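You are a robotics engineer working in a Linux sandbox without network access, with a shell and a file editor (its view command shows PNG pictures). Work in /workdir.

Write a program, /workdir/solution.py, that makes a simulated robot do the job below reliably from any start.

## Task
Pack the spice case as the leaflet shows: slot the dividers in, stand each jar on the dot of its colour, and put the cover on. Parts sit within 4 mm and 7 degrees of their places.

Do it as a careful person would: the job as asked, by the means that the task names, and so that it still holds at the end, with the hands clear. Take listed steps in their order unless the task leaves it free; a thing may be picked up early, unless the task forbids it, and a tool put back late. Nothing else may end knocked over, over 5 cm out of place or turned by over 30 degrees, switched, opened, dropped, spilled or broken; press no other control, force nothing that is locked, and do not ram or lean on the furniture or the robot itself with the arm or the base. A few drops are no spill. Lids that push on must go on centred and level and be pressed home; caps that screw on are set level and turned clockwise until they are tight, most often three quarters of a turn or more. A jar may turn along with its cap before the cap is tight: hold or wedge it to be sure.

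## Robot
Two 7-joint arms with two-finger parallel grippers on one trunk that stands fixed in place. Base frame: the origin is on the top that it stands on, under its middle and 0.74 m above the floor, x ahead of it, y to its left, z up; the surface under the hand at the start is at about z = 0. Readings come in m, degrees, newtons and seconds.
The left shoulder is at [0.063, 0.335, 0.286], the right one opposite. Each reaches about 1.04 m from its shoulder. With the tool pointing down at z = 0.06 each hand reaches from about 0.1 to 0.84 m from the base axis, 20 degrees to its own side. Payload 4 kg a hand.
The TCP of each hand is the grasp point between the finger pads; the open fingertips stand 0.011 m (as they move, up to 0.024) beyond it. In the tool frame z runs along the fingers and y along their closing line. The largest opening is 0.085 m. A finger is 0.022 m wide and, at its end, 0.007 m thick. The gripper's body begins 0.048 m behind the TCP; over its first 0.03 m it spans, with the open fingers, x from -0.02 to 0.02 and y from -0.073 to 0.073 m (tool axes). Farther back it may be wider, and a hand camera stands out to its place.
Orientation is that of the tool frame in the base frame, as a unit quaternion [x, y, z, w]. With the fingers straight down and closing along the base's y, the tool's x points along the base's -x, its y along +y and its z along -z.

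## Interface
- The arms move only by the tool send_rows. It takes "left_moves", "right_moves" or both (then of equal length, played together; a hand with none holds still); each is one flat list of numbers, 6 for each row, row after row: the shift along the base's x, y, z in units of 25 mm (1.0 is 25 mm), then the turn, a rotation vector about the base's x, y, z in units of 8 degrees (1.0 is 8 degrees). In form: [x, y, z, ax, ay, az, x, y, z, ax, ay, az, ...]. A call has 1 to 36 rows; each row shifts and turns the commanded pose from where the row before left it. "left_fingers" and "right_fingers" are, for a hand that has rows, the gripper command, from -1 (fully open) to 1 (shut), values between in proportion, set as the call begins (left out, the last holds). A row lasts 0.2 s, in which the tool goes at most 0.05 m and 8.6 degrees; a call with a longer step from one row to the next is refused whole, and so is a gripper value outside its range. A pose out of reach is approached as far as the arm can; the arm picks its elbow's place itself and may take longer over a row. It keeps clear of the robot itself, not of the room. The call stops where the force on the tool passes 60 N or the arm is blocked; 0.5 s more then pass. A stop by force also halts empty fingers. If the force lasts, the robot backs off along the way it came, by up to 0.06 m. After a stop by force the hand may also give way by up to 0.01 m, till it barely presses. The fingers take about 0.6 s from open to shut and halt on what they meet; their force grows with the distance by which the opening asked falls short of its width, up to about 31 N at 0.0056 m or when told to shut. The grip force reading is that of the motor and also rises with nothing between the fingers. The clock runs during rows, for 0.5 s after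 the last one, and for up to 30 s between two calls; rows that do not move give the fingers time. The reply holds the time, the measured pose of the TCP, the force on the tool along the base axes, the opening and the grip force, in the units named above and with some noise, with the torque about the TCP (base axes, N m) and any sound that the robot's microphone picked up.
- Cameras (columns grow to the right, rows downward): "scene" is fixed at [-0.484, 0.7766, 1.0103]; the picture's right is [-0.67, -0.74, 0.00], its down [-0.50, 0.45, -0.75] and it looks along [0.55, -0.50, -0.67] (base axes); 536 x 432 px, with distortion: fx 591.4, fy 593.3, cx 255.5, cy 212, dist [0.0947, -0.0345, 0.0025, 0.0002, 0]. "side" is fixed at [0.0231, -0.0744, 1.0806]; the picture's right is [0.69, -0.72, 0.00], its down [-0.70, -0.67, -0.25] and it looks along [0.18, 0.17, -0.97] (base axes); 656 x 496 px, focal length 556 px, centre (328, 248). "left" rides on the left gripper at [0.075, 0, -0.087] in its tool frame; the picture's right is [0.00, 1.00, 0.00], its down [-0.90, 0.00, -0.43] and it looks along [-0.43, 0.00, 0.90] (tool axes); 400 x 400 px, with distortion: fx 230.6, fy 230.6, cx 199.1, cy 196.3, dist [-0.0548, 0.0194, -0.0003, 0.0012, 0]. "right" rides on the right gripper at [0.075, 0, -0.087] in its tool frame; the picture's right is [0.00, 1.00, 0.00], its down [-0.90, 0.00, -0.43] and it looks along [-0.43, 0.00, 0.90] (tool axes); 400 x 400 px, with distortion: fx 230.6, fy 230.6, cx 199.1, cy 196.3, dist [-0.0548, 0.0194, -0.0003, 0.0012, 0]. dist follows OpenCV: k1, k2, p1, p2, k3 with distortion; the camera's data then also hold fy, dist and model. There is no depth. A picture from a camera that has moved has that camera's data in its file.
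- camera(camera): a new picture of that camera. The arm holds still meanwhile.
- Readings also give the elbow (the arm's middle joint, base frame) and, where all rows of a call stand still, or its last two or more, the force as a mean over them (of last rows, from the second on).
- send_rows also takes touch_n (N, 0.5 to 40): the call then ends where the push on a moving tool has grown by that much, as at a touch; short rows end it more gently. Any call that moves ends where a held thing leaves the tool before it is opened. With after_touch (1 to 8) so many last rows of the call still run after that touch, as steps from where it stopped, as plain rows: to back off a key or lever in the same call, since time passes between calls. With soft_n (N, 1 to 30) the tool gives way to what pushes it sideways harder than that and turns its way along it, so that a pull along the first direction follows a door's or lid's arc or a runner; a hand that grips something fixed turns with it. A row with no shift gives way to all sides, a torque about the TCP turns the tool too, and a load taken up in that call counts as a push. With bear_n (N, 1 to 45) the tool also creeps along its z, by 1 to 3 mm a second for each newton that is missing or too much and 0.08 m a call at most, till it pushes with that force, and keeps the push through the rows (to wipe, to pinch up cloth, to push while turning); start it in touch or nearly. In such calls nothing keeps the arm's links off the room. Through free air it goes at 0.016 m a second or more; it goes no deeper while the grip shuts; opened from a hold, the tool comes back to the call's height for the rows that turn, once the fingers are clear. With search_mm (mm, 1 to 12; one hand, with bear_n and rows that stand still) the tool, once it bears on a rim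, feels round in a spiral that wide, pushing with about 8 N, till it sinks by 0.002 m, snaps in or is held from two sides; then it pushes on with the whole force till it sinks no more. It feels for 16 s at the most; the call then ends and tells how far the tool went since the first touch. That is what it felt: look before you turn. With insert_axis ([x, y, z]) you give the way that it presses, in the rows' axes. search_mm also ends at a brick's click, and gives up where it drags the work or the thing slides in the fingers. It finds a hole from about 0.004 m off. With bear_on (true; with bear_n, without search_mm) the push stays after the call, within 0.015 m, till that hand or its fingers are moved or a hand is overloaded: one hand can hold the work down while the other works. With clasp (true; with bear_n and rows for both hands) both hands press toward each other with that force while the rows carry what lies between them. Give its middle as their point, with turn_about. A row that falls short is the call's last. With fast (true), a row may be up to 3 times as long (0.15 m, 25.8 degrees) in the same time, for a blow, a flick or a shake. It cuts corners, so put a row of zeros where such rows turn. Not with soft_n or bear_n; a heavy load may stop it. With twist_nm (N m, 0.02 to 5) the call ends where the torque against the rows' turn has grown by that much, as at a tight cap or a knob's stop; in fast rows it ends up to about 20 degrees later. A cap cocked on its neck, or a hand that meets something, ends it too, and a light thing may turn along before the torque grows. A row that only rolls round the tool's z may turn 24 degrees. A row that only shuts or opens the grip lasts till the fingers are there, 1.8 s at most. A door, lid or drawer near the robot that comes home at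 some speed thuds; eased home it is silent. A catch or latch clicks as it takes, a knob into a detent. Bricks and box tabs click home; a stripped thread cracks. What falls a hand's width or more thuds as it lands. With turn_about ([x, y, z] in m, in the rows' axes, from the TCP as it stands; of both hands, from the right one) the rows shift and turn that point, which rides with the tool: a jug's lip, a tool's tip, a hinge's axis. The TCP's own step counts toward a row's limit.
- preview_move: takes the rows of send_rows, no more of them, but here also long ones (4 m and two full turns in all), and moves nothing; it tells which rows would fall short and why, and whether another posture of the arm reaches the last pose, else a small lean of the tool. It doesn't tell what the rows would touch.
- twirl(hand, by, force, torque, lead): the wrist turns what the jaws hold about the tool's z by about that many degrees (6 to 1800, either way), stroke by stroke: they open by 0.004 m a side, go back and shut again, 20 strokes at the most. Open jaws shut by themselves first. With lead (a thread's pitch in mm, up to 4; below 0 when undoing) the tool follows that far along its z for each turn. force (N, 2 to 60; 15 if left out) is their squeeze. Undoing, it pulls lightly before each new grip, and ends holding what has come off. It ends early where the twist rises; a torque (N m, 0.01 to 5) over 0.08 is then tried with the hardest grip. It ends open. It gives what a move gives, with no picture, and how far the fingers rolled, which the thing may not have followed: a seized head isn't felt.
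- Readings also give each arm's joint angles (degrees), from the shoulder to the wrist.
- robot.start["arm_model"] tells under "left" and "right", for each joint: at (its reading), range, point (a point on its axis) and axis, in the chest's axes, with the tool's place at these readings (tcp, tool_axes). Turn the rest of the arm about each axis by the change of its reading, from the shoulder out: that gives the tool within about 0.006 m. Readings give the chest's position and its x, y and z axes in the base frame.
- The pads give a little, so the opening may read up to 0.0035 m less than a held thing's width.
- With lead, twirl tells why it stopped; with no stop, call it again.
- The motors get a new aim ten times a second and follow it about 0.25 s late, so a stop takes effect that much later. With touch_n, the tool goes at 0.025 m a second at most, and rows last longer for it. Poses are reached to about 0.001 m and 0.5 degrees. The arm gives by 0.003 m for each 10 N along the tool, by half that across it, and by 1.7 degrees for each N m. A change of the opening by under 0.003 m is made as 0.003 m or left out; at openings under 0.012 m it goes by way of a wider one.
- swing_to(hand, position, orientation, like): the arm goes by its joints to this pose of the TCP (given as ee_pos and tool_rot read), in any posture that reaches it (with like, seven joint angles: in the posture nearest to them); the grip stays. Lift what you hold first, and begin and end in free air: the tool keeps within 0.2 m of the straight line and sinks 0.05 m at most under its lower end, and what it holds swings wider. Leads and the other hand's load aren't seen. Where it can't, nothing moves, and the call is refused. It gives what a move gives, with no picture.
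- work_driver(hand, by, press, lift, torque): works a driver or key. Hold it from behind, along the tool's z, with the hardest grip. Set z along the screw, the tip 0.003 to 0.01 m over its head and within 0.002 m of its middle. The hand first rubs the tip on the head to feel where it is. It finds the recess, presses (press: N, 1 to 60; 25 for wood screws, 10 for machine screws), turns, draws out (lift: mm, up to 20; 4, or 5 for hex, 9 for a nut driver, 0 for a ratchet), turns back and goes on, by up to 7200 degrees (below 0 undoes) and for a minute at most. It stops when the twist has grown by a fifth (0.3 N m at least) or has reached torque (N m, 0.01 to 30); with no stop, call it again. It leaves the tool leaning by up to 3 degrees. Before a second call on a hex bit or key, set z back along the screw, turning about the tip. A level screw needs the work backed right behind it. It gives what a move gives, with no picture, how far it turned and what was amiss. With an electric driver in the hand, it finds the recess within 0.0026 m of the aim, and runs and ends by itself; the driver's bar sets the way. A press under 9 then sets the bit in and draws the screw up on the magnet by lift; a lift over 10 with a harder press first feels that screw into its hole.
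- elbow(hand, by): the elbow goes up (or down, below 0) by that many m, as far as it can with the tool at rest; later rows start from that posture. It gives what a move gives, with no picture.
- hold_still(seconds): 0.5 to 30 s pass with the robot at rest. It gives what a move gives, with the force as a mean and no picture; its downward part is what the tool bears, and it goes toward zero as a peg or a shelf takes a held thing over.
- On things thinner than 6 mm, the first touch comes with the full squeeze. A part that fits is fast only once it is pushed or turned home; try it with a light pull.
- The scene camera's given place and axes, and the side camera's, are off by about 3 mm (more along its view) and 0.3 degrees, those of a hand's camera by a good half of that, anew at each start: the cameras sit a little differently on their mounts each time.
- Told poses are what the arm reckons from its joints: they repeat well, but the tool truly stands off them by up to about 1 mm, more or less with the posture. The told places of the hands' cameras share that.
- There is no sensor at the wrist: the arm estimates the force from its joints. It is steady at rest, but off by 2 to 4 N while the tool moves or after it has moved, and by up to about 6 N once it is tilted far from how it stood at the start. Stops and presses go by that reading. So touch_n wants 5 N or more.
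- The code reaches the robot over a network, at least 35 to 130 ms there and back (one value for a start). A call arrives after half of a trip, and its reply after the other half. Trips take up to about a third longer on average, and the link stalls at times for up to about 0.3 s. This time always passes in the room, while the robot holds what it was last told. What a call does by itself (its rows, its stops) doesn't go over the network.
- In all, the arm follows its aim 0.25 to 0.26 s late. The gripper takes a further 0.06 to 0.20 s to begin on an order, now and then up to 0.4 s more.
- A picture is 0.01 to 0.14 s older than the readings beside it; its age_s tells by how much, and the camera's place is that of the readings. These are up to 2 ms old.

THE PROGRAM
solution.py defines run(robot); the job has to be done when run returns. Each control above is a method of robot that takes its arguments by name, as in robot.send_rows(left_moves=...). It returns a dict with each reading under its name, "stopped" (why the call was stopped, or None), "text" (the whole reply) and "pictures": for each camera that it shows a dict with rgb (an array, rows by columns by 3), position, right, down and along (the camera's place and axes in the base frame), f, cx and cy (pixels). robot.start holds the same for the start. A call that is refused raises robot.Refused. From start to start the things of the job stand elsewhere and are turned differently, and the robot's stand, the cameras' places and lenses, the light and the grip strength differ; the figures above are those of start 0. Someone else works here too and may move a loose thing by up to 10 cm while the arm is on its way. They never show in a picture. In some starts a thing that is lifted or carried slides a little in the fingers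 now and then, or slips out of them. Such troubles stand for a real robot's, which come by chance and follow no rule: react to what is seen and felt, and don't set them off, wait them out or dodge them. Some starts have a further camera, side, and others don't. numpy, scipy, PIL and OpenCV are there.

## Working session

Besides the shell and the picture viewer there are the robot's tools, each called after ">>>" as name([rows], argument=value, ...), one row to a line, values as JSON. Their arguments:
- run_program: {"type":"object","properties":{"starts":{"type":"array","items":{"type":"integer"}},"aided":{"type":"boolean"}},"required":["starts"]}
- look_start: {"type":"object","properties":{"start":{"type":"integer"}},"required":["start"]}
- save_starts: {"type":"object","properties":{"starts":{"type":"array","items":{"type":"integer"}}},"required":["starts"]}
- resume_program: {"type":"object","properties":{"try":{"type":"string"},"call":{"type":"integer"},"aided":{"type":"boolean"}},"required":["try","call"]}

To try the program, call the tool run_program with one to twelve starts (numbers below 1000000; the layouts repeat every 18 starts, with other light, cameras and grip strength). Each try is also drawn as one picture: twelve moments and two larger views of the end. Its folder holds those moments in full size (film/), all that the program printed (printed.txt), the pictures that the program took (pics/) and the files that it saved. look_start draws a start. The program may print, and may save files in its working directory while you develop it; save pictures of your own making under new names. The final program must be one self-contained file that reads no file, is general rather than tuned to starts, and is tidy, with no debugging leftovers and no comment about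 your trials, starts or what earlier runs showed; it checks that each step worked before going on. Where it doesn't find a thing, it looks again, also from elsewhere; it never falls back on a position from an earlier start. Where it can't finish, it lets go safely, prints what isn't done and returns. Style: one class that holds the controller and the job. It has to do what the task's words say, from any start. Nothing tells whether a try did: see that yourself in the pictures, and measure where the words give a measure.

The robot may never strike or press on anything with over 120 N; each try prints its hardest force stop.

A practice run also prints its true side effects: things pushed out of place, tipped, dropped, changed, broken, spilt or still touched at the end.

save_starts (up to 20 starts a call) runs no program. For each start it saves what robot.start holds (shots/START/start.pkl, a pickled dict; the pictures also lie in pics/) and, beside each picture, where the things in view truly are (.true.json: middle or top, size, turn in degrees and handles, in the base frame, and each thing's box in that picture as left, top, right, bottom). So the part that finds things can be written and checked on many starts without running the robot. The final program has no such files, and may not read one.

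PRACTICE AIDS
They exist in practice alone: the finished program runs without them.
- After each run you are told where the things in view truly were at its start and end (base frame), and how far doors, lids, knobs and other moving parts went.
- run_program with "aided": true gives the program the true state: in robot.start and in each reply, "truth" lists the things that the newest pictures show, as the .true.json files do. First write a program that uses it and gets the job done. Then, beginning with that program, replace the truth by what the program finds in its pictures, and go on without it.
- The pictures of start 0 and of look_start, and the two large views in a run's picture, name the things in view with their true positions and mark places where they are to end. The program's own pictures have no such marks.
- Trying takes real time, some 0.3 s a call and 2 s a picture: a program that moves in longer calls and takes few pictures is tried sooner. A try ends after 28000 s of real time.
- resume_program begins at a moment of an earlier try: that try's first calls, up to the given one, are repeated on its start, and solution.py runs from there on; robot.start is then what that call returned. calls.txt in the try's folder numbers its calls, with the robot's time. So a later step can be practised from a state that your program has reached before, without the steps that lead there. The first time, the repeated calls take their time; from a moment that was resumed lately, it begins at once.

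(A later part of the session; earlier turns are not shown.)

```bash
cd /workdir; awk '$1>=150 && $1<=500' runs/040_start6023/log.txt | cut -c1-210 | grep -v "^ *[0-9]* *[0-9]* *fit" | head -120
```

```text
151  241     refine second cross divider [32] q 0.84 c 0.31 n 65 (0.217 0.336 0.030 t0 y-87) err [-0.8 -0.5 -1.2] tilt 0 yaw +0.4
151  241     refine second cross divider [32, 0, 1] q 0.71 c 0.46 n 227 (0.217 0.335 0.029 t0 y-87) err [-0.7 -0.8 -1.6] tilt 0 yaw +0.3
153  243     refine second cross divider [33] q 0.86 c 0.48 n 87 (0.218 0.336 0.030 t0 y-87) err [-0.  -0.2 -1.5] tilt 0 yaw +0.5
153  243     refine second cross divider [33, 32, 0] q 0.75 c 0.47 n 318 (0.218 0.335 0.029 t0 y-87) err [-0.4 -0.8 -1.7] tilt 0 yaw +0.4
161  253   take True width 0.0027 [58.8, 63.9, -40.5, 59.9, 38.6, 62.4, -2.3]
162  255   stop: stopped in row 7 (right hand): the held thing left the tool; the commanded pose is now the measured one touch None
162  255 SLIPPED second cross divider [0.22 0.31 0.1 ]
165  261 REVIEW second cross divider [0.22 0.34 0.09]
205  318   swing right [30.0, -2.2, 35.2, 109.9, 1.2, 71.9, -54.9] [-1.4, -1.1, 4.9, 109.0, 0.0, 72.1, -53.4]
214  326     refine leaflet [44, 45, 46] q 0.85 c 0.67 n 252 (0.506 0.110 0.023 t0 y1)
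214  326     refine case [44, 45, 46] q 0.60 c 0.54 n 2485 (0.297 0.177 0.025 t0 y-172) err [ 0.4 -0.4  0.1] tilt 0 yaw -0.4
214  326     refine cover [44, 45, 46] q 0.90 c 0.84 n 434 (0.476 0.452 0.045 t7 y92) err [ 0.2  0.6 -0. ] tilt 6 yaw +0.6
214  326     refine rack [44, 45, 46] q 0.68 c 0.55 n 1335 (0.318 0.410 0.011 t0 y-87) err [-0.7  0.1 -1.7] tilt 0 yaw +0.4
214  326     refine tray [44, 45, 46] q 0.82 c 0.88 n 571 (0.345 -0.170 0.003 t0 y-90) err [-0.1  0.3 -1.6] tilt 0 yaw -0.2
214  326     refine basket [44, 45, 46] q 0.67 c 0.74 n 233 (0.343 0.695 0.045 t0 y0)
214  326     refine mint [44, 45, 46] q 0.69 c 0.77 n 324 (0.315 -0.390 0.036 t1 y2) err [-0.5 -0.1  0.6] tilt 0 yaw +0.0
214  326     refine paprika [44, 45, 46] q 0.59 c 0.87 n 603 (0.476 -0.212 0.044 t1 y10) err [-0.5 -0.7 -0.1] tilt 0 yaw +0.0
214  326     refine turmeric [44, 45, 46] q 0.59 c 0.87 n 537 (0.399 -0.297 0.044 t0 y19) err [-0.4 -0.2  0.4] tilt 0 yaw +0.0
214  326     refine sumac [44, 45, 46] q 0.65 c 0.79 n 415 (0.351 0.040 0.035 t1 y71) err [-0.4  0.3 -0. ] tilt 0 yaw +0.0
214  326     refine pepper [44, 45, 46] q 0.61 c 0.68 n 605 (0.369 -0.044 0.044 t0 y145) err [ 0.2 -0.6 -0.5] tilt 0 yaw +0.0
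214  326     refine salt [44, 45, 46] q 0.68 c 0.73 n 583 (0.255 -0.060 0.044 t1 y-9) err [-0.1  0.  -0.1] tilt 0 yaw +0.0
214  326     refine second cross divider [44, 45, 46] q 0.28 c 0.04 n 298 (0.214 0.475 0.030 t0 y-86) err [ -3.7 140.8  -1.1] tilt 0 yaw +0.4
214  326     refine second cross divider [44, 45, 46] q 0.67 c 0.79 n 344 (0.217 0.333 0.030 t1 y-87) err [-0.5 -0.9 -0.8] tilt 0 yaw -0.6
214  326     refine second cross divider [44, 45, 46] q 0.27 c 0.59 n 277 (0.266 0.174 0.029 t5 y-81) err [-58.5  -7.2   2.5] tilt 0 yaw +1.1
214  326   find second cross divider (0.217 0.333 0.030 t1 y-87) err [-0.5 -0.9 -0.8] tilt 0 yaw -0.6
214  326   truth cross divider [0.325, 0.181, 0.026] 0 98.0
214  326   truth cross divider [0.218, 0.334, 0.031] 0 -86.0
215  326 PLAN second cross divider left cost 5.23 lean 30/30 roll 140/153 w 0.003 goal [0.27 0.17 0.  ] 8.6s
218  342     refine second cross divider [47] q 0.86 c 0.71 n 73 (0.218 0.333 0.030 t1 y-87) err [-0.1 -0.9 -0.8] tilt 0 yaw -0.6
218  342     refine second cross divider [47, 44, 45] q 0.71 c 0.80 n 424 (0.218 0.333 0.031 t1 y-87) err [-0.2 -0.9 -0.2] tilt 0 yaw -0.6
220  344     refine second cross divider [48] q 0.85 c 0.75 n 90 (0.218 0.334 0.031 t1 y-86) err [-0.3 -0.2 -0.2] tilt 0 yaw -0.3
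220  344     refine second cross divider [48, 47, 44] q 0.74 c 0.80 n 515 (0.218 0.333 0.031 t1 y-86) err [-0.2 -0.9  0.1] tilt 0 yaw -0.4
228  354   take True width 0.0027 [64.9, 34.6, 24.8, 143.0, 13.7, 28.0, -148.1]
239  370   OUT right [-0.03 -0.44  0.68] edge 0.46 drive drive
240  371   OUT right [-0.03 -0.44  0.68] edge 0.46 drive drive
241  373   OUT right [-0.02 -0.43  0.69] edge 0.46 drive drive
244  376   watch True slope 55 off 37 [48.5, -1.3, -57.2, 133.8, 61.2, 41.3, 72.6]
250  379   misfit second cross divider side 0.3 high 35.4 turn 0.2
253  383   misfit second cross divider side 0.2 high 1.4 turn 1.6
253  383   lower 0 7 OK
258  388   misfit second cross divider side 0.4 high 1.3 turn 1.6
258  388   TRAVEL FAILED right [ 0.35 -0.36  0.3 ] [0.14 0.02 0.26] [48.5, -1.4, -57.2, 133.9, 61.2, 41.3, 72.6]
262  395   OUT right [-0.03 -0.44  0.68] edge 0.46 drive drive
263  396   OUT right [-0.03 -0.44  0.68] edge 0.46 drive drive
264  398   OUT right [-0.04 -0.43  0.68] edge 0.46 drive drive
273  419   swing left [36.2, -3.0, 40.7, 110.3, 2.0, 71.7, -56.3] [-3.8, -1.0, 2.0, 109.0, 0.3, 72.1, -54.4]
274  419 PLAN turmeric right cost 0.71 lean 0/0 roll -67/-64 w 0.036 goal [0.24 0.2  0.  ] 14.3s
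277  422     refine turmeric [57] q 0.59 c 0.89 n 150 (0.399 -0.298 0.046 t0 y39) err [ 0.  -0.9  2.3] tilt 0 yaw +0.0
277  422     refine turmeric [57, 44, 45] q 0.58 c 0.88 n 687 (0.399 -0.297 0.045 t0 y65) err [-0.4 -0.3  0.7] tilt 0 yaw +0.0
279  424     refine turmeric [58] q 0.60 c 0.89 n 196 (0.399 -0.297 0.045 t0 y60) err [ 0.  -0.3  1.2] tilt 0 yaw +0.0
279  424     refine turmeric [58, 57, 44] q 0.59 c 0.90 n 883 (0.399 -0.297 0.045 t0 y65) err [-0.2 -0.2  0.7] tilt 0 yaw +0.0
287  435   take True width 0.0355 [4.9, 25.4, -0.7, 124.2, 0.9, 30.2, -66.3]
294  446   watch True slope 65 off -7 [-36.6, 26.8, 23.6, 123.6, -32.3, 85.1, -8.2]
302  454   misfit turmeric side 0.9 high 0.1 turn 0.0
302  454   lower 0 7 OK
307  458   misfit turmeric side 0.8 high -0.2 turn 0.3
309  461 PLAN mint right cost 0.74 lean 1/0 roll -18/-40 w 0.036 goal [0.35 0.21 0.  ] 6.9s
313  472     refine mint [65] q 0.63 c 0.82 n 149 (0.314 -0.389 0.039 t7 y-25) err [-2.1  0.8  4.4] tilt 0 yaw +0.0
313  472     refine mint [65, 44, 45] q 0.67 c 0.79 n 473 (0.316 -0.390 0.036 t0 y-124) err [-0.3  0.1  1. ] tilt 0 yaw +0.0
315  474     refine mint [66] q 0.11 c 0.06 n 193 (0.318 -0.387 0.036 t4 y74) err [-69.5 -15.1   0.6] tilt 0 yaw +0.0
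317  477   take False width 0.0848 [-11.5, 6.4, 2.2, 130.4, -0.5, 43.3, -16.1]
317  477 REVIEW mint [ 0.32 -0.39  0.03]
357  532   swing right [28.6, -2.3, 34.3, 109.9, 0.9, 71.9, -54.7] [-6.2, -0.8, -0.1, 108.8, 0.1, 72.2, -54.1]
375  548     refine leaflet [77, 78, 79] q 0.88 c 0.69 n 223 (0.507 0.110 0.023 t0 y1)
375  548     refine case [77, 78, 79] q 0.59 c 0.37 n 1656 (0.298 0.177 0.025 t0 y-172) err [ 0.6 -0.3 -0.2] tilt 0 yaw -0.4
375  548     refine cover [77, 78, 79] q 0.89 c 0.86 n 313 (0.476 0.451 0.045 t7 y91) err [-0.2  0.3 -0.1] tilt 6 yaw +0.5
375  548     refine rack [77, 78, 79] q 0.74 c 0.13 n 749 (0.318 0.410 0.011 t0 y-87) err [-0.4  0.3 -1.6] tilt 0 yaw +0.3
375  548     refine tray [77, 78, 79] q 0.83 c 0.87 n 784 (0.345 -0.170 0.003 t0 y-90) err [-0.5  0.  -1.5] tilt 0 yaw -0.1
375  548     refine basket [77, 78, 79] q 0.65 c 0.73 n 178 (0.344 0.696 0.045 t0 y0) err [-1.3  3.6  0.3] tilt 0 yaw -90.0
375  548     refine paprika [77, 78, 79] q 0.58 c 0.85 n 687 (0.476 -0.212 0.044 t1 y-5) err [-0.7 -0.8  0.3] tilt 0 yaw +0.0
375  548     refine sumac [77, 78, 79] q 0.65 c 0.80 n 361 (0.351 0.040 0.035 t1 y92) err [-0.3  0.4  0.2] tilt 0 yaw +0.0
375  548     refine pepper [77, 78, 79] q 0.63 c 0.69 n 556 (0.369 -0.044 0.044 t0 y177) err [-0.  -0.9  0. ] tilt 0 yaw +0.0
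375  548     refine salt [77, 78, 79] q 0.68 c 0.75 n 537 (0.255 -0.060 0.044 t1 y20) err [-0.4 -0.4  0.1] tilt 0 yaw +0.0
375  548     refine mint [77, 78, 79] q 0.34 c 0.10 n 254 (0.341 0.215 0.024 t15 y-40) err [-45.7 587.2 -10.6] tilt 0 yaw +0.0
375  548     refine mint [77, 78, 79] q 0.67 c 0.85 n 703 (0.387 -0.372 0.036 t0 y29) err [-0.3  0.2  0.5] tilt 0 yaw +0.0
375  548     refine mint [77, 78, 79] q 0.27 c 0.69 n 630 (0.401 -0.387 0.037 t74 y126) err [ 14.2 -14.6   2.1] tilt 0 yaw +0.0
375  548     refine mint [77, 78, 79] q 0.28 c 0.69 n 572 (0.405 -0.374 0.041 t74 y-177) err [18.2 -1.5  5.6] tilt 0 yaw +0.0
375  548   find mint (0.387 -0.372 0.036 t0 y29) err [-0.3  0.2  0.5] tilt 0 yaw +0.0
375  548 ASKEW second cross divider -5.5 (0.269 0.173 0.026 t0 y-88) err [-0.6 -0.1 -0.2] tilt 1 yaw -4.9
375  548   truth mint jar [0.387, -0.372, 0.035] 0 -54.0
375  548 SQUARE second cross divider 20 ('left', array([258., 135.,  67.]), array([8., 1., 0.]))
388  582 REVIEW second cross divider [0.31 0.18 0.03]
404  614   swing left [77.8, -11.7, 73.5, 110.4, 11.6, 73.4, -67.9] [3.3, -1.3, 9.3, 109.2, 0.2, 72.1, -54.0]
428  644   swing right [25.9, -2.2, 31.5, 109.9, 0.9, 71.8, -54.8] [8.8, -1.7, 14.6, 109.5, 0.5, 71.9, -54.3]
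438  656     refine leaflet [90, 91, 92] q 0.86 c 0.71 n 347 (0.506 0.110 0.024 t0 y1)
438  656     refine case [90, 91, 92] q 0.55 c 0.37 n 3158 (0.298 0.177 0.025 t0 y-172) err [ 0.2 -0.2  0.2] tilt 0 yaw -0.3
438  656     refine case [90, 91, 92] q 0.55 c 0.37 n 3158 (0.298 0.177 0.025 t0 y-172) err [ 0.2 -0.2  0.2] tilt 0 yaw -0.3
438  656     refine case [90, 91, 92] q 0.24 c 0.32 n 562 (0.672 -0.520 0.025 t0 y161) err [ 374.3 -697.1   -0.2] tilt 0 yaw -26.9
438  656     refine case [90, 91, 92] q 0.26 c 0.25 n 535 (0.683 -0.528 0.025 t0 y101) err [ 385.2 -704.6    0.1] tilt 0 yaw -87.4
438  656     refine case [90, 91, 92] q 0.24 c 0.29 n 645 (0.652 -0.501 0.025 t0 y-157) err [ 354.1 -677.8    0.4] tilt 0 yaw +15.4
438  656     refine case [90, 91, 92] q 0.24 c 0.24 n 487 (0.685 -0.534 0.025 t0 y77) err [ 386.9 -711.1   -0.1] tilt 0 yaw +68.8
438  656     refine case [90, 91, 92] q 0.24 c 0.28 n 712 (0.638 -0.532 0.025 t0 y155) err [ 340.5 -709.2   -0.4] tilt 0 yaw -33.0
438  656     refine case [90, 91, 92] q 0.21 c 0.30 n 530 (0.684 -0.509 0.025 t0 y134) err [ 386.  -685.6    0.1] tilt 0 yaw -54.1
438  656     refine case [90, 91, 92] q 0.24 c 0.28 n 473 (0.692 -0.532 0.025 t0 y145) err [ 393.7 -709.4   -0. ] tilt 0 yaw -43.4
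438  656     refine case [90, 91, 92] q 0.26 c 0.23 n 657 (0.660 -0.539 0.025 t0 y8) err [ 361.5 -715.6    0.1] tilt 0 yaw -0.4
438  656     refine case [90, 91, 92] q 0.23 c 0.15 n 537 (0.678 -0.526 0.025 t0 y27) err [ 380.4 -702.8   -0.3] tilt 0 yaw +18.9
438  656     refine case [90, 91, 92] q 0.26 c 0.21 n 516 (0.666 -0.557 0.025 t0 y38) err [ 368.5 -734.2    0.1] tilt 0 yaw +29.5
438  656     refine case [90, 91, 92] q 0.27 c 0.22 n 787 (0.631 -0.537 0.025 t0 y-91) err [ 333.2 -714.4    0.3] tilt 0 yaw +80.7
438  656     refine case [90, 91, 92] q 0.23 c 0.22 n 731 (0.645 -0.538 0.025 t0 y-37) err [ 347.2 -715.2    0.2] tilt 0 yaw -45.1
438  656     refine case [90, 91, 92] q 0.22 c 0.26 n 630 (0.647 -0.527 0.025 t0 y-124) err [ 348.7 -704.3   -0.3] tilt 0 yaw +48.2
438  656     refine case [90, 91, 92] q 0.24 c 0.25 n 579 (0.660 -0.534 0.025 t0 y-160) err [ 362.2 -710.9   -0.3] tilt 0 yaw +12.0
438  656     refine case [90, 91, 92] q 0.28 c 0.28 n 3149 (0.297 0.172 0.024 t0 y172) err [-1.5 -5.  -0.9] tilt 0 yaw -16.3
438  656     refine case [90, 91, 92] q 0.24 c 0.30 n 552 (0.672 -0.523 0.025 t0 y163) err [ 374.  -699.7    0.2] tilt 0 yaw -24.8
438  656     refine case [90, 91, 92] q 0.26 c 0.25 n 535 (0.683 -0.527 0.025 t0 y101) err [ 385.1 -704.5    0.1] tilt 0 yaw -87.3
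438  656     refine case [90, 91, 92] q 0.24 c 0.29 n 645 (0.652 -0.501 0.025 t0 y-157) err [ 354.1 -677.7    0.4] tilt 0 yaw +15.4
438  656     refine case [90, 91, 92] q 0.24 c 0.29 n 472 (0.687 -0.535 0.025 t0 y75) err [ 388.8 -712.    -0.1] tilt 0 yaw +67.0
438  656     refine case [90, 91, 92] q 0.24 c 0.29 n 738 (0.636 -0.530 0.024 t0 y156) err [ 338.  -707.    -0.7] tilt 0 yaw -32.3
438  656     refine case [90, 91, 92] q 0.21 c 0.30 n 523 (0.684 -0.508 0.025 t0 y134) err [ 386.1 -685.4    0. ] tilt 0 yaw -54.2
438  656     refine case [90, 91, 92] q 0.24 c 0.28 n 475 (0.692 -0.532 0.025 t0 y144) err [ 393.5 -709.1   -0.1] tilt 0 yaw -43.7
438  656     refine case [90, 91, 92] q 0.26 c 0.23 n 657 (0.660 -0.538 0.025 t0 y8) err [ 361.6 -715.4    0.1] tilt 0 yaw +0.1
438  656     refine case [90, 91, 92] q 0.23 c 0.15 n 536 (0.678 -0.526 0.025 t0 y27) err [ 380.1 -702.8   -0.3] tilt 0 yaw +18.7
438  656     refine case [90, 91, 92] q 0.26 c 0.21 n 515 (0.667 -0.557 0.025 t0 y37) err [ 368.7 -734.1    0.2] tilt 0 yaw +29.1
438  656     refine case [90, 91, 92] q 0.27 c 0.23 n 789 (0.630 -0.537 0.025 t0 y-92) err [ 332.3 -714.1    0.4] tilt 0 yaw +80.5
438  656     refine case [90, 91, 92] q 0.24 c 0.22 n 732 (0.645 -0.538 0.025 t0 y-37) err [ 347.3 -715.2    0.2] tilt 0 yaw -44.9
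438  656     refine case [90, 91, 92] q 0.22 c 0.26 n 631 (0.647 -0.527 0.025 t0 y-124) err [ 348.5 -703.9   -0.2] tilt 0 yaw +48.3
438  656     refine case [90, 91, 92] q 0.25 c 0.24 n 540 (0.663 -0.542 0.025 t0 y-155) err [ 364.6 -719.5    0.3] tilt 0 yaw +16.9
438  656     refine case [90, 91, 92] q 0.24 c 0.21 n 918 (0.584 -0.521 0.025 t0 y-173) err [ 286.  -697.7   -0. ] tilt 0 yaw -0.5
438  656     refine case [90, 91, 92] q 0.26 c 0.23 n 673 (0.647 -0.556 0.025 t0 y87) err [ 349.1 -732.5   -0. ] tilt 0 yaw +79.1
438  656   find case (0.298 0.177 0.025 t0 y-172) err [ 0.2 -0.2  0.2] tilt 0 yaw -0.3
438  656     refine cover [90, 91, 92] q 0.86 c 0.84 n 406 (0.476 0.451 0.045 t7 y91) err [-0.4  0.3  0.4] tilt 6 yaw +0.5
```

```bash
cd /workdir; awk '$1>=49 && $1<=135' runs/040_start6053/log.txt | cut -c1-200 | grep -E "divider|rack|SEARCH|REVIEW|PLAN" | grep -v "refine rack.* q 0\.[0-3]" | grep -v "refine .* q 0\.[0-2]" | head -90
```

```text
 49   85     refine rack [0, 1, 2] q 0.52 c 0.59 n 469 (0.389 0.415 0.012 t0 y90) err [41.7 -0.2 -1.3] tilt 0 yaw -0.4
 49   85     refine rack [0, 1, 2] q 0.52 c 0.59 n 468 (0.389 0.415 0.012 t0 y90) err [41.8 -0.2 -1.3] tilt 0 yaw -0.4
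 49   85     refine rack [0, 1, 2] q 0.46 c 0.47 n 439 (0.452 0.414 0.012 t0 y90) err [104.7  -0.5  -0.9] tilt 0 yaw -0.3
 49   85     refine rack [0, 1, 2] q 0.56 c 0.51 n 750 (0.346 0.415 0.012 t0 y-90) err [-0.8  0.  -1.5] tilt 0 yaw -0.4
 49   85     refine rack [0, 1, 2] q 0.49 c 0.46 n 532 (0.343 0.421 0.013 t0 y180) err [-4.   5.6 -0.1] tilt 0 yaw +89.6
 49   85   find rack (0.389 0.415 0.012 t0 y90) err [41.7 -0.2 -1.3] tilt 0 yaw -0.4
 49   85     refine long divider [0, 1, 2] q 0.41 c 0.32 n 466 (0.469 -0.212 0.033 t25 y90) err [ 157.4 -627.4    1.8] tilt 0 yaw -0.5
 49   85     refine long divider [0, 1, 2] q 0.62 c 0.38 n 371 (0.311 0.415 0.032 t178 y90) err [-0.6 -0.1  0.6] tilt 0 yaw -0.4
 49   85     refine long divider [0, 1, 2] q 0.52 c 0.11 n 366 (0.237 0.376 0.032 t169 y90) err [-74.8 -38.8   0.9] tilt 0 yaw -0.3
 49   85     refine long divider [0, 1, 2] q 0.48 c 0.02 n 306 (0.283 -0.308 0.009 t90 y-0) err [ -29.  -722.6  -22.4] tilt 0 yaw +89.6
 49   85     refine long divider [0, 1, 2] q 0.41 c 0.41 n 454 (0.469 -0.249 0.033 t24 y89) err [ 157.2 -664.     1.9] tilt 0 yaw -0.5
 49   85     refine long divider [0, 1, 2] q 0.48 c 0.29 n 352 (0.222 0.371 0.025 t39 y89) err [-89.6 -43.6  -5.5] tilt 0 yaw -0.8
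 49   85     refine long divider [0, 1, 2] q 0.58 c 0.58 n 376 (0.315 0.414 0.044 t3 y90) err [ 3.3 -1.  12.9] tilt 0 yaw -0.5
 49   85     refine long divider [0, 1, 2] q 0.47 c 0.36 n 354 (0.240 0.407 0.037 t15 y89) err [-71.9  -8.1   6.2] tilt 0 yaw -0.6
 49   85     refine long divider [0, 1, 2] q 0.54 c 0.20 n 353 (0.238 0.376 0.030 t9 y89) err [-74.3 -38.9  -0.7] tilt 0 yaw -0.8
 49   85     refine long divider [0, 1, 2] q 0.51 c 0.00 n 270 (0.332 0.414 0.030 t134 y-90) err [19.8 -1.1 -1.2] tilt 0 yaw -0.5
 49   85     refine long divider [0, 1, 2] q 0.48 c 0.22 n 359 (0.224 0.415 0.027 t141 y88) err [-88.3   0.1  -4.2] tilt 0 yaw -1.6
 49   85     refine long divider [0, 1, 2] q 0.52 c 0.19 n 340 (0.238 0.427 0.030 t8 y89) err [-73.9  11.8  -1.2] tilt 0 yaw -0.8
 49   85     refine long divider [0, 1, 2] q 0.51 c 0.00 n 250 (0.332 0.414 0.029 t46 y-91) err [19.9 -1.1 -1.7] tilt 0 yaw -0.7
 49   85     refine long divider [0, 1, 2] q 0.58 c 0.04 n 249 (0.330 0.418 0.053 t81 y-90) err [17.8  3.3 22.3] tilt 0 yaw -0.3
 49   85     refine long divider [0, 1, 2] q 0.57 c 0.05 n 317 (0.330 0.399 0.054 t79 y-90) err [ 17.5 -15.9  22.8] tilt 0 yaw -0.2
 49   85     refine long divider [0, 1, 2] q 0.37 c 0.71 n 301 (0.113 -0.207 0.002 t91 y155) err [-199.3 -621.6  -28.9] tilt 0 yaw +65.2
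 49   85     refine long divider [0, 1, 2] q 0.37 c 0.75 n 302 (0.113 -0.205 0.003 t88 y-24) err [-198.6 -620.3  -27.9] tilt 0 yaw +66.1
 49   85     refine long divider [0, 1, 2] q 0.33 c 0.76 n 278 (0.353 -0.427 0.003 t95 y0) err [  40.9 -841.6  -27.8] tilt 0 yaw -89.7
 49   85     refine long divider [0, 1, 2] q 0.33 c 0.57 n 277 (0.060 -0.196 0.000 t87 y169) err [-251.7 -610.6  -30.7] tilt 0 yaw +78.8
 49   85     refine long divider [0, 1, 2] q 0.31 c 0.59 n 275 (0.061 -0.181 0.004 t89 y-26) err [-251.  -596.1  -27.2] tilt 0 yaw +64.5
 49   85   find long divider False
 49   85     refine first cross divider [0, 1, 2] q 0.31 c 0.12 n 92 (0.481 0.345 0.030 t0 y89) err [239.7  -2.8  -1. ] tilt 0 yaw -0.9
 49   85     refine first cross divider [0, 1, 2] q 0.61 c 0.24 n 254 (0.237 0.348 0.030 t172 y90) err [-3.5 -0.5 -0.6] tilt 0 yaw -0.4
 49   85     refine first cross divider [0, 1, 2] q 0.61 c 0.26 n 240 (0.237 0.348 0.030 t9 y89) err [-3.6 -0.3 -1.1] tilt 0 yaw -0.9
 49   85     refine first cross divider [0, 1, 2] q 0.39 c 0.26 n 337 (0.469 -0.217 0.032 t25 y89) err [ 228.4 -564.6    1.3] tilt 0 yaw -0.6
 49   85     refine first cross divider [0, 1, 2] q 0.40 c 0.27 n 328 (0.470 -0.186 0.032 t24 y90) err [ 228.6 -534.2    1.4] tilt 0 yaw -0.5
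 49   85     refine first cross divider [0, 1, 2] q 0.56 c 0.26 n 202 (0.238 0.484 0.029 t9 y89) err [-3.6  0.5 -2.4] tilt 0 yaw -0.5
 49   85     refine first cross divider [0, 1, 2] q 0.60 c 0.41 n 287 (0.311 0.386 0.032 t178 y89) err [70.3 38.4  1.1] tilt 0 yaw -0.6
 49   85     refine first cross divider [0, 1, 2] q 0.61 c 0.35 n 253 (0.312 0.443 0.032 t178 y90) err [ 69.7 -40.6   0.7] tilt 0 yaw -0.5
 49   85     refine first cross divider [0, 1, 2] q 0.48 c 0.00 n 229 (0.255 -0.307 0.008 t90 y-0) err [  13.6 -655.4  -23.2] tilt 0 yaw +89.5
 49   85     refine first cross divider [0, 1, 2] q 0.51 c 0.00 n 207 (0.332 0.385 0.030 t134 y-91) err [90.8 37.4 -1.5] tilt 0 yaw -1.0
 49   85     refine first cross divider [0, 1, 2] q 0.59 c 0.56 n 267 (0.315 0.420 0.044 t3 y90) err [ 73.4 -63.6  13.1] tilt 0 yaw -0.4
 49   85     refine first cross divider [0, 1, 2] q 0.49 c 0.32 n 237 (0.222 0.338 0.026 t39 y88) err [-18.9 -10.2  -5.5] tilt 0 yaw -1.6
 49   85     refine first cross divider [0, 1, 2] q 0.50 c 0.09 n 238 (0.238 0.459 0.032 t166 y88) err [ -4.3 -24.8   1.3] tilt 0 yaw -1.9
 49   85     refine first cross divider [0, 1, 2] q 0.54 c 0.01 n 155 (0.260 0.482 0.011 t103 y89) err [ 17.7  -1.9 -19.7] tilt 0 yaw -0.5
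 49   85     refine first cross divider [0, 1, 2] q 0.37 c 0.67 n 181 (0.304 0.089 0.043 t134 y159) err [  63.4 -258.6   12.4] tilt 0 yaw +69.2
 49   85     refine first cross divider [0, 1, 2] q 0.55 c 0.04 n 262 (0.329 0.372 0.054 t79 y89) err [88.5 23.8 23.3] tilt 0 yaw -1.0
 49   85     refine first cross divider [0, 1, 2] q 0.32 c 0.48 n 219 (0.082 -0.204 0.020 t87 y120) err [-159.1 -551.7  -11.5] tilt 0 yaw +29.9
 49   85     refine first cross divider [0, 1, 2] q 0.38 c 0.62 n 203 (0.087 -0.197 0.002 t90 y-14) err [-154.  -544.7  -29.1] tilt 0 yaw +75.6
 49   85     refine first cross divider [0, 1, 2] q 0.33 c 0.87 n 241 (0.323 -0.427 0.001 t89 y179) err [  81.7 -775.2  -30. ] tilt 0 yaw +89.1
 49   85     refine first cross divider [0, 1, 2] q 0.38 c 0.68 n 221 (0.088 -0.195 0.003 t90 y149) err [-152.8 -542.5  -28. ] tilt 0 yaw +59.1
 49   85     refine first cross divider [0, 1, 2] q 0.35 c 0.69 n 184 (0.382 -0.427 0.003 t83 y180) err [ 140.6 -775.2  -28.2] tilt 0 yaw +89.5
 49   85   find first cross divider False
 49   85     refine second cross divider [0, 1, 2] q 0.34 c 0.16 n 96 (0.481 0.342 0.030 t0 y89) err [239.7  -6.1  -1. ] tilt 0 yaw -1.0
 49   85     refine second cross divider [0, 1, 2] q 0.58 c 0.18 n 255 (0.237 0.348 0.032 t169 y90) err [-4.  -0.4  0.8] tilt 0 yaw -0.3
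 49   85     refine second cross divider [0, 1, 2] q 0.60 c 0.25 n 240 (0.237 0.348 0.030 t9 y89) err [-3.6 -0.3 -1.2] tilt 0 yaw -0.9
 49   85     refine second cross divider [0, 1, 2] q 0.39 c 0.26 n 338 (0.469 -0.222 0.032 t24 y89) err [ 228.4 -569.6    1.4] tilt 0 yaw -0.5
 49   85     refine second cross divider [0, 1, 2] q 0.36 c 0.19 n 323 (0.468 -0.185 0.031 t30 y90) err [ 227.  -532.5    0.4] tilt 0 yaw -0.4
 49   85     refine second cross divider [0, 1, 2] q 0.56 c 0.26 n 202 (0.238 0.484 0.029 t8 y90) err [-3.6  0.5 -2.4] tilt 0 yaw -0.4
 49   85     refine second cross divider [0, 1, 2] q 0.60 c 0.41 n 287 (0.311 0.386 0.032 t178 y89) err [70.3 38.3  1. ] tilt 0 yaw -0.6
 49   85     refine second cross divider [0, 1, 2] q 0.61 c 0.35 n 253 (0.312 0.443 0.032 t178 y90) err [ 69.7 -40.7   0.9] tilt 0 yaw -0.5
 49   85     refine second cross divider [0, 1, 2] q 0.48 c 0.01 n 229 (0.255 -0.307 0.008 t91 y-0) err [  13.6 -655.4  -23.2] tilt 0 yaw +89.5
 49   85     refine second cross divider [0, 1, 2] q 0.50 c 0.00 n 212 (0.332 0.385 0.030 t134 y-91) err [90.8 36.6 -1.3] tilt 0 yaw -1.1
 49   85     refine second cross divider [0, 1, 2] q 0.59 c 0.56 n 267 (0.315 0.420 0.044 t3 y90) err [ 73.4 -63.7  13. ] tilt 0 yaw -0.4
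 49   85     refine second cross divider [0, 1, 2] q 0.50 c 0.33 n 238 (0.222 0.338 0.026 t39 y88) err [-18.9 -10.   -5.4] tilt 0 yaw -1.6
 49   85     refine second cross divider [0, 1, 2] q 0.51 c 0.09 n 239 (0.238 0.459 0.033 t167 y88) err [ -4.3 -24.6   1.6] tilt 0 yaw -1.7
 49   85     refine second cross divider [0, 1, 2] q 0.55 c 0.01 n 149 (0.260 0.482 0.011 t104 y90) err [ 17.7  -1.9 -20.1] tilt 0 yaw -0.3
 49   85     refine second cross divider [0, 1, 2] q 0.37 c 0.67 n 181 (0.305 0.089 0.043 t134 y159) err [  63.6 -258.9   12.2] tilt 0 yaw +69.2
 49   85     refine second cross divider [0, 1, 2] q 0.52 c 0.05 n 249 (0.330 0.375 0.054 t79 y89) err [88.6 27.3 23.3] tilt 0 yaw -1.1
 49   85     refine second cross divider [0, 1, 2] q 0.31 c 0.49 n 220 (0.082 -0.204 0.018 t86 y120) err [-159.1 -552.2  -12.8] tilt 0 yaw +29.9
 49   85     refine second cross divider [0, 1, 2] q 0.41 c 0.66 n 195 (0.084 -0.195 0.003 t88 y-18) err [-156.7 -543.4  -28.5] tilt 0 yaw +72.2
 49   85     refine second cross divider [0, 1, 2] q 0.33 c 0.87 n 237 (0.323 -0.427 0.002 t87 y179) err [  81.9 -775.1  -29. ] tilt 0 yaw +89.1
 49   85     refine second cross divider [0, 1, 2] q 0.39 c 0.70 n 214 (0.085 -0.193 0.004 t91 y149) err [-155.5 -540.6  -27.3] tilt 0 yaw +59.0
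 49   85     refine second cross divider [0, 1, 2] q 0.30 c 0.51 n 216 (0.091 -0.184 0.017 t90 y14) err [-150.3 -531.7  -13.6] tilt 0 yaw -75.5
 49   85     refine second cross divider [0, 1, 2] q 0.35 c 0.69 n 185 (0.382 -0.427 0.003 t83 y180) err [ 140.6 -775.2  -28.1] tilt 0 yaw +89.6
 49   85   find second cross divider False
 49   85 SEARCH long divider
 55  121     refine long divider [10, 11] q 0.53 c 0.49 n 85 (0.353 0.125 0.022 t2 y-43) err [  41.1 -290.    -9.4] tilt 0 yaw +46.8
 55  121     refine long divider [10, 11] q 0.41 c 0.35 n 119 (0.329 0.303 0.036 t47 y-165) err [  17.3 -111.8    4.7] tilt 0 yaw -74.6
 55  121     refine long divider [10, 11] q 0.33 c 0.11 n 132 (0.408 0.323 0.056 t58 y147) err [ 96.4 -92.3  24.7] tilt 0 yaw +57.2
 55  121     refine long divider [10, 11] q 0.56 c 0.79 n 82 (0.400 0.169 0.054 t60 y103) err [  88.3 -246.1   22.8] tilt 0 yaw +12.7
 55  121     refine long divider [10, 11] q 0.47 c 0.18 n 121 (0.329 0.332 0.063 t117 y-142) err [ 17.1 -82.6  32.3] tilt 0 yaw -52.0
 55  121     refine long divider [10, 11] q 0.56 c 0.45 n 158 (0.315 0.415 0.038 t177 y-89) err [2.6 0.  7.1] tilt 0 yaw +1.1
 55  121     refine long divider [10, 11] q 0.48 c 0.33 n 165 (0.484 0.419 0.042 t16 y-90) err [172.1   4.   11.1] tilt 0 yaw -0.5
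 55  121     refine long divider [10, 11] q 0.53 c 0.34 n 167 (0.325 0.412 0.066 t129 y-113) err [13.3 -2.5 35.5] tilt 0 yaw -22.7
 55  121     refine long divider [10, 11] q 0.37 c 0.00 n 70 (0.334 0.416 0.035 t44 y91) err [22.   0.8  3.8] tilt 0 yaw +0.6
 55  121     refine long divider [10, 11] q 0.44 c 0.00 n 205 (0.398 0.542 0.030 t15 y179) err [ 85.6 126.8  -1.3] tilt 0 yaw +89.5
 55  121     refine long divider [10, 11] q 0.49 c 0.51 n 149 (0.501 0.194 0.027 t14 y-90) err [ 188.8 -221.3   -3.7] tilt 0 yaw -0.0
 55  121     refine long divider [10, 11] q 0.53 c 0.86 n 61 (0.368 0.188 0.050 t82 y-117) err [  55.9 -227.3   19.5] tilt 0 yaw -27.2
 55  121     refine long divider [10, 11] q 0.65 c 0.18 n 159 (0.520 0.255 0.065 t153 y84) err [ 208.1 -159.7   33.8] tilt 0 yaw -5.8
 55  121     refine long divider [10, 11] q 0.46 c 0.71 n 86 (0.377 0.180 0.058 t106 y-113) err [  65.3 -235.3   26.9] tilt 0 yaw -22.7
 55  121     refine long divider [10, 11] q 0.57 c 0.81 n 138 (0.404 0.189 0.070 t71 y-170) err [  92.2 -225.8   38.5] tilt 0 yaw -79.9
 55  121     refine long divider [10, 11] q 0.34 c 0.00 n 145 (0.403 0.530 0.014 t113 y-1) err [ 91.1 114.6 -17.5] tilt 0 yaw +89.5
 55  121     refine long divider [10, 11] q 0.48 c 0.23 n 155 (0.227 0.381 0.035 t141 y88) err [-84.7 -34.2   4.1] tilt 0 yaw -2.0
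```

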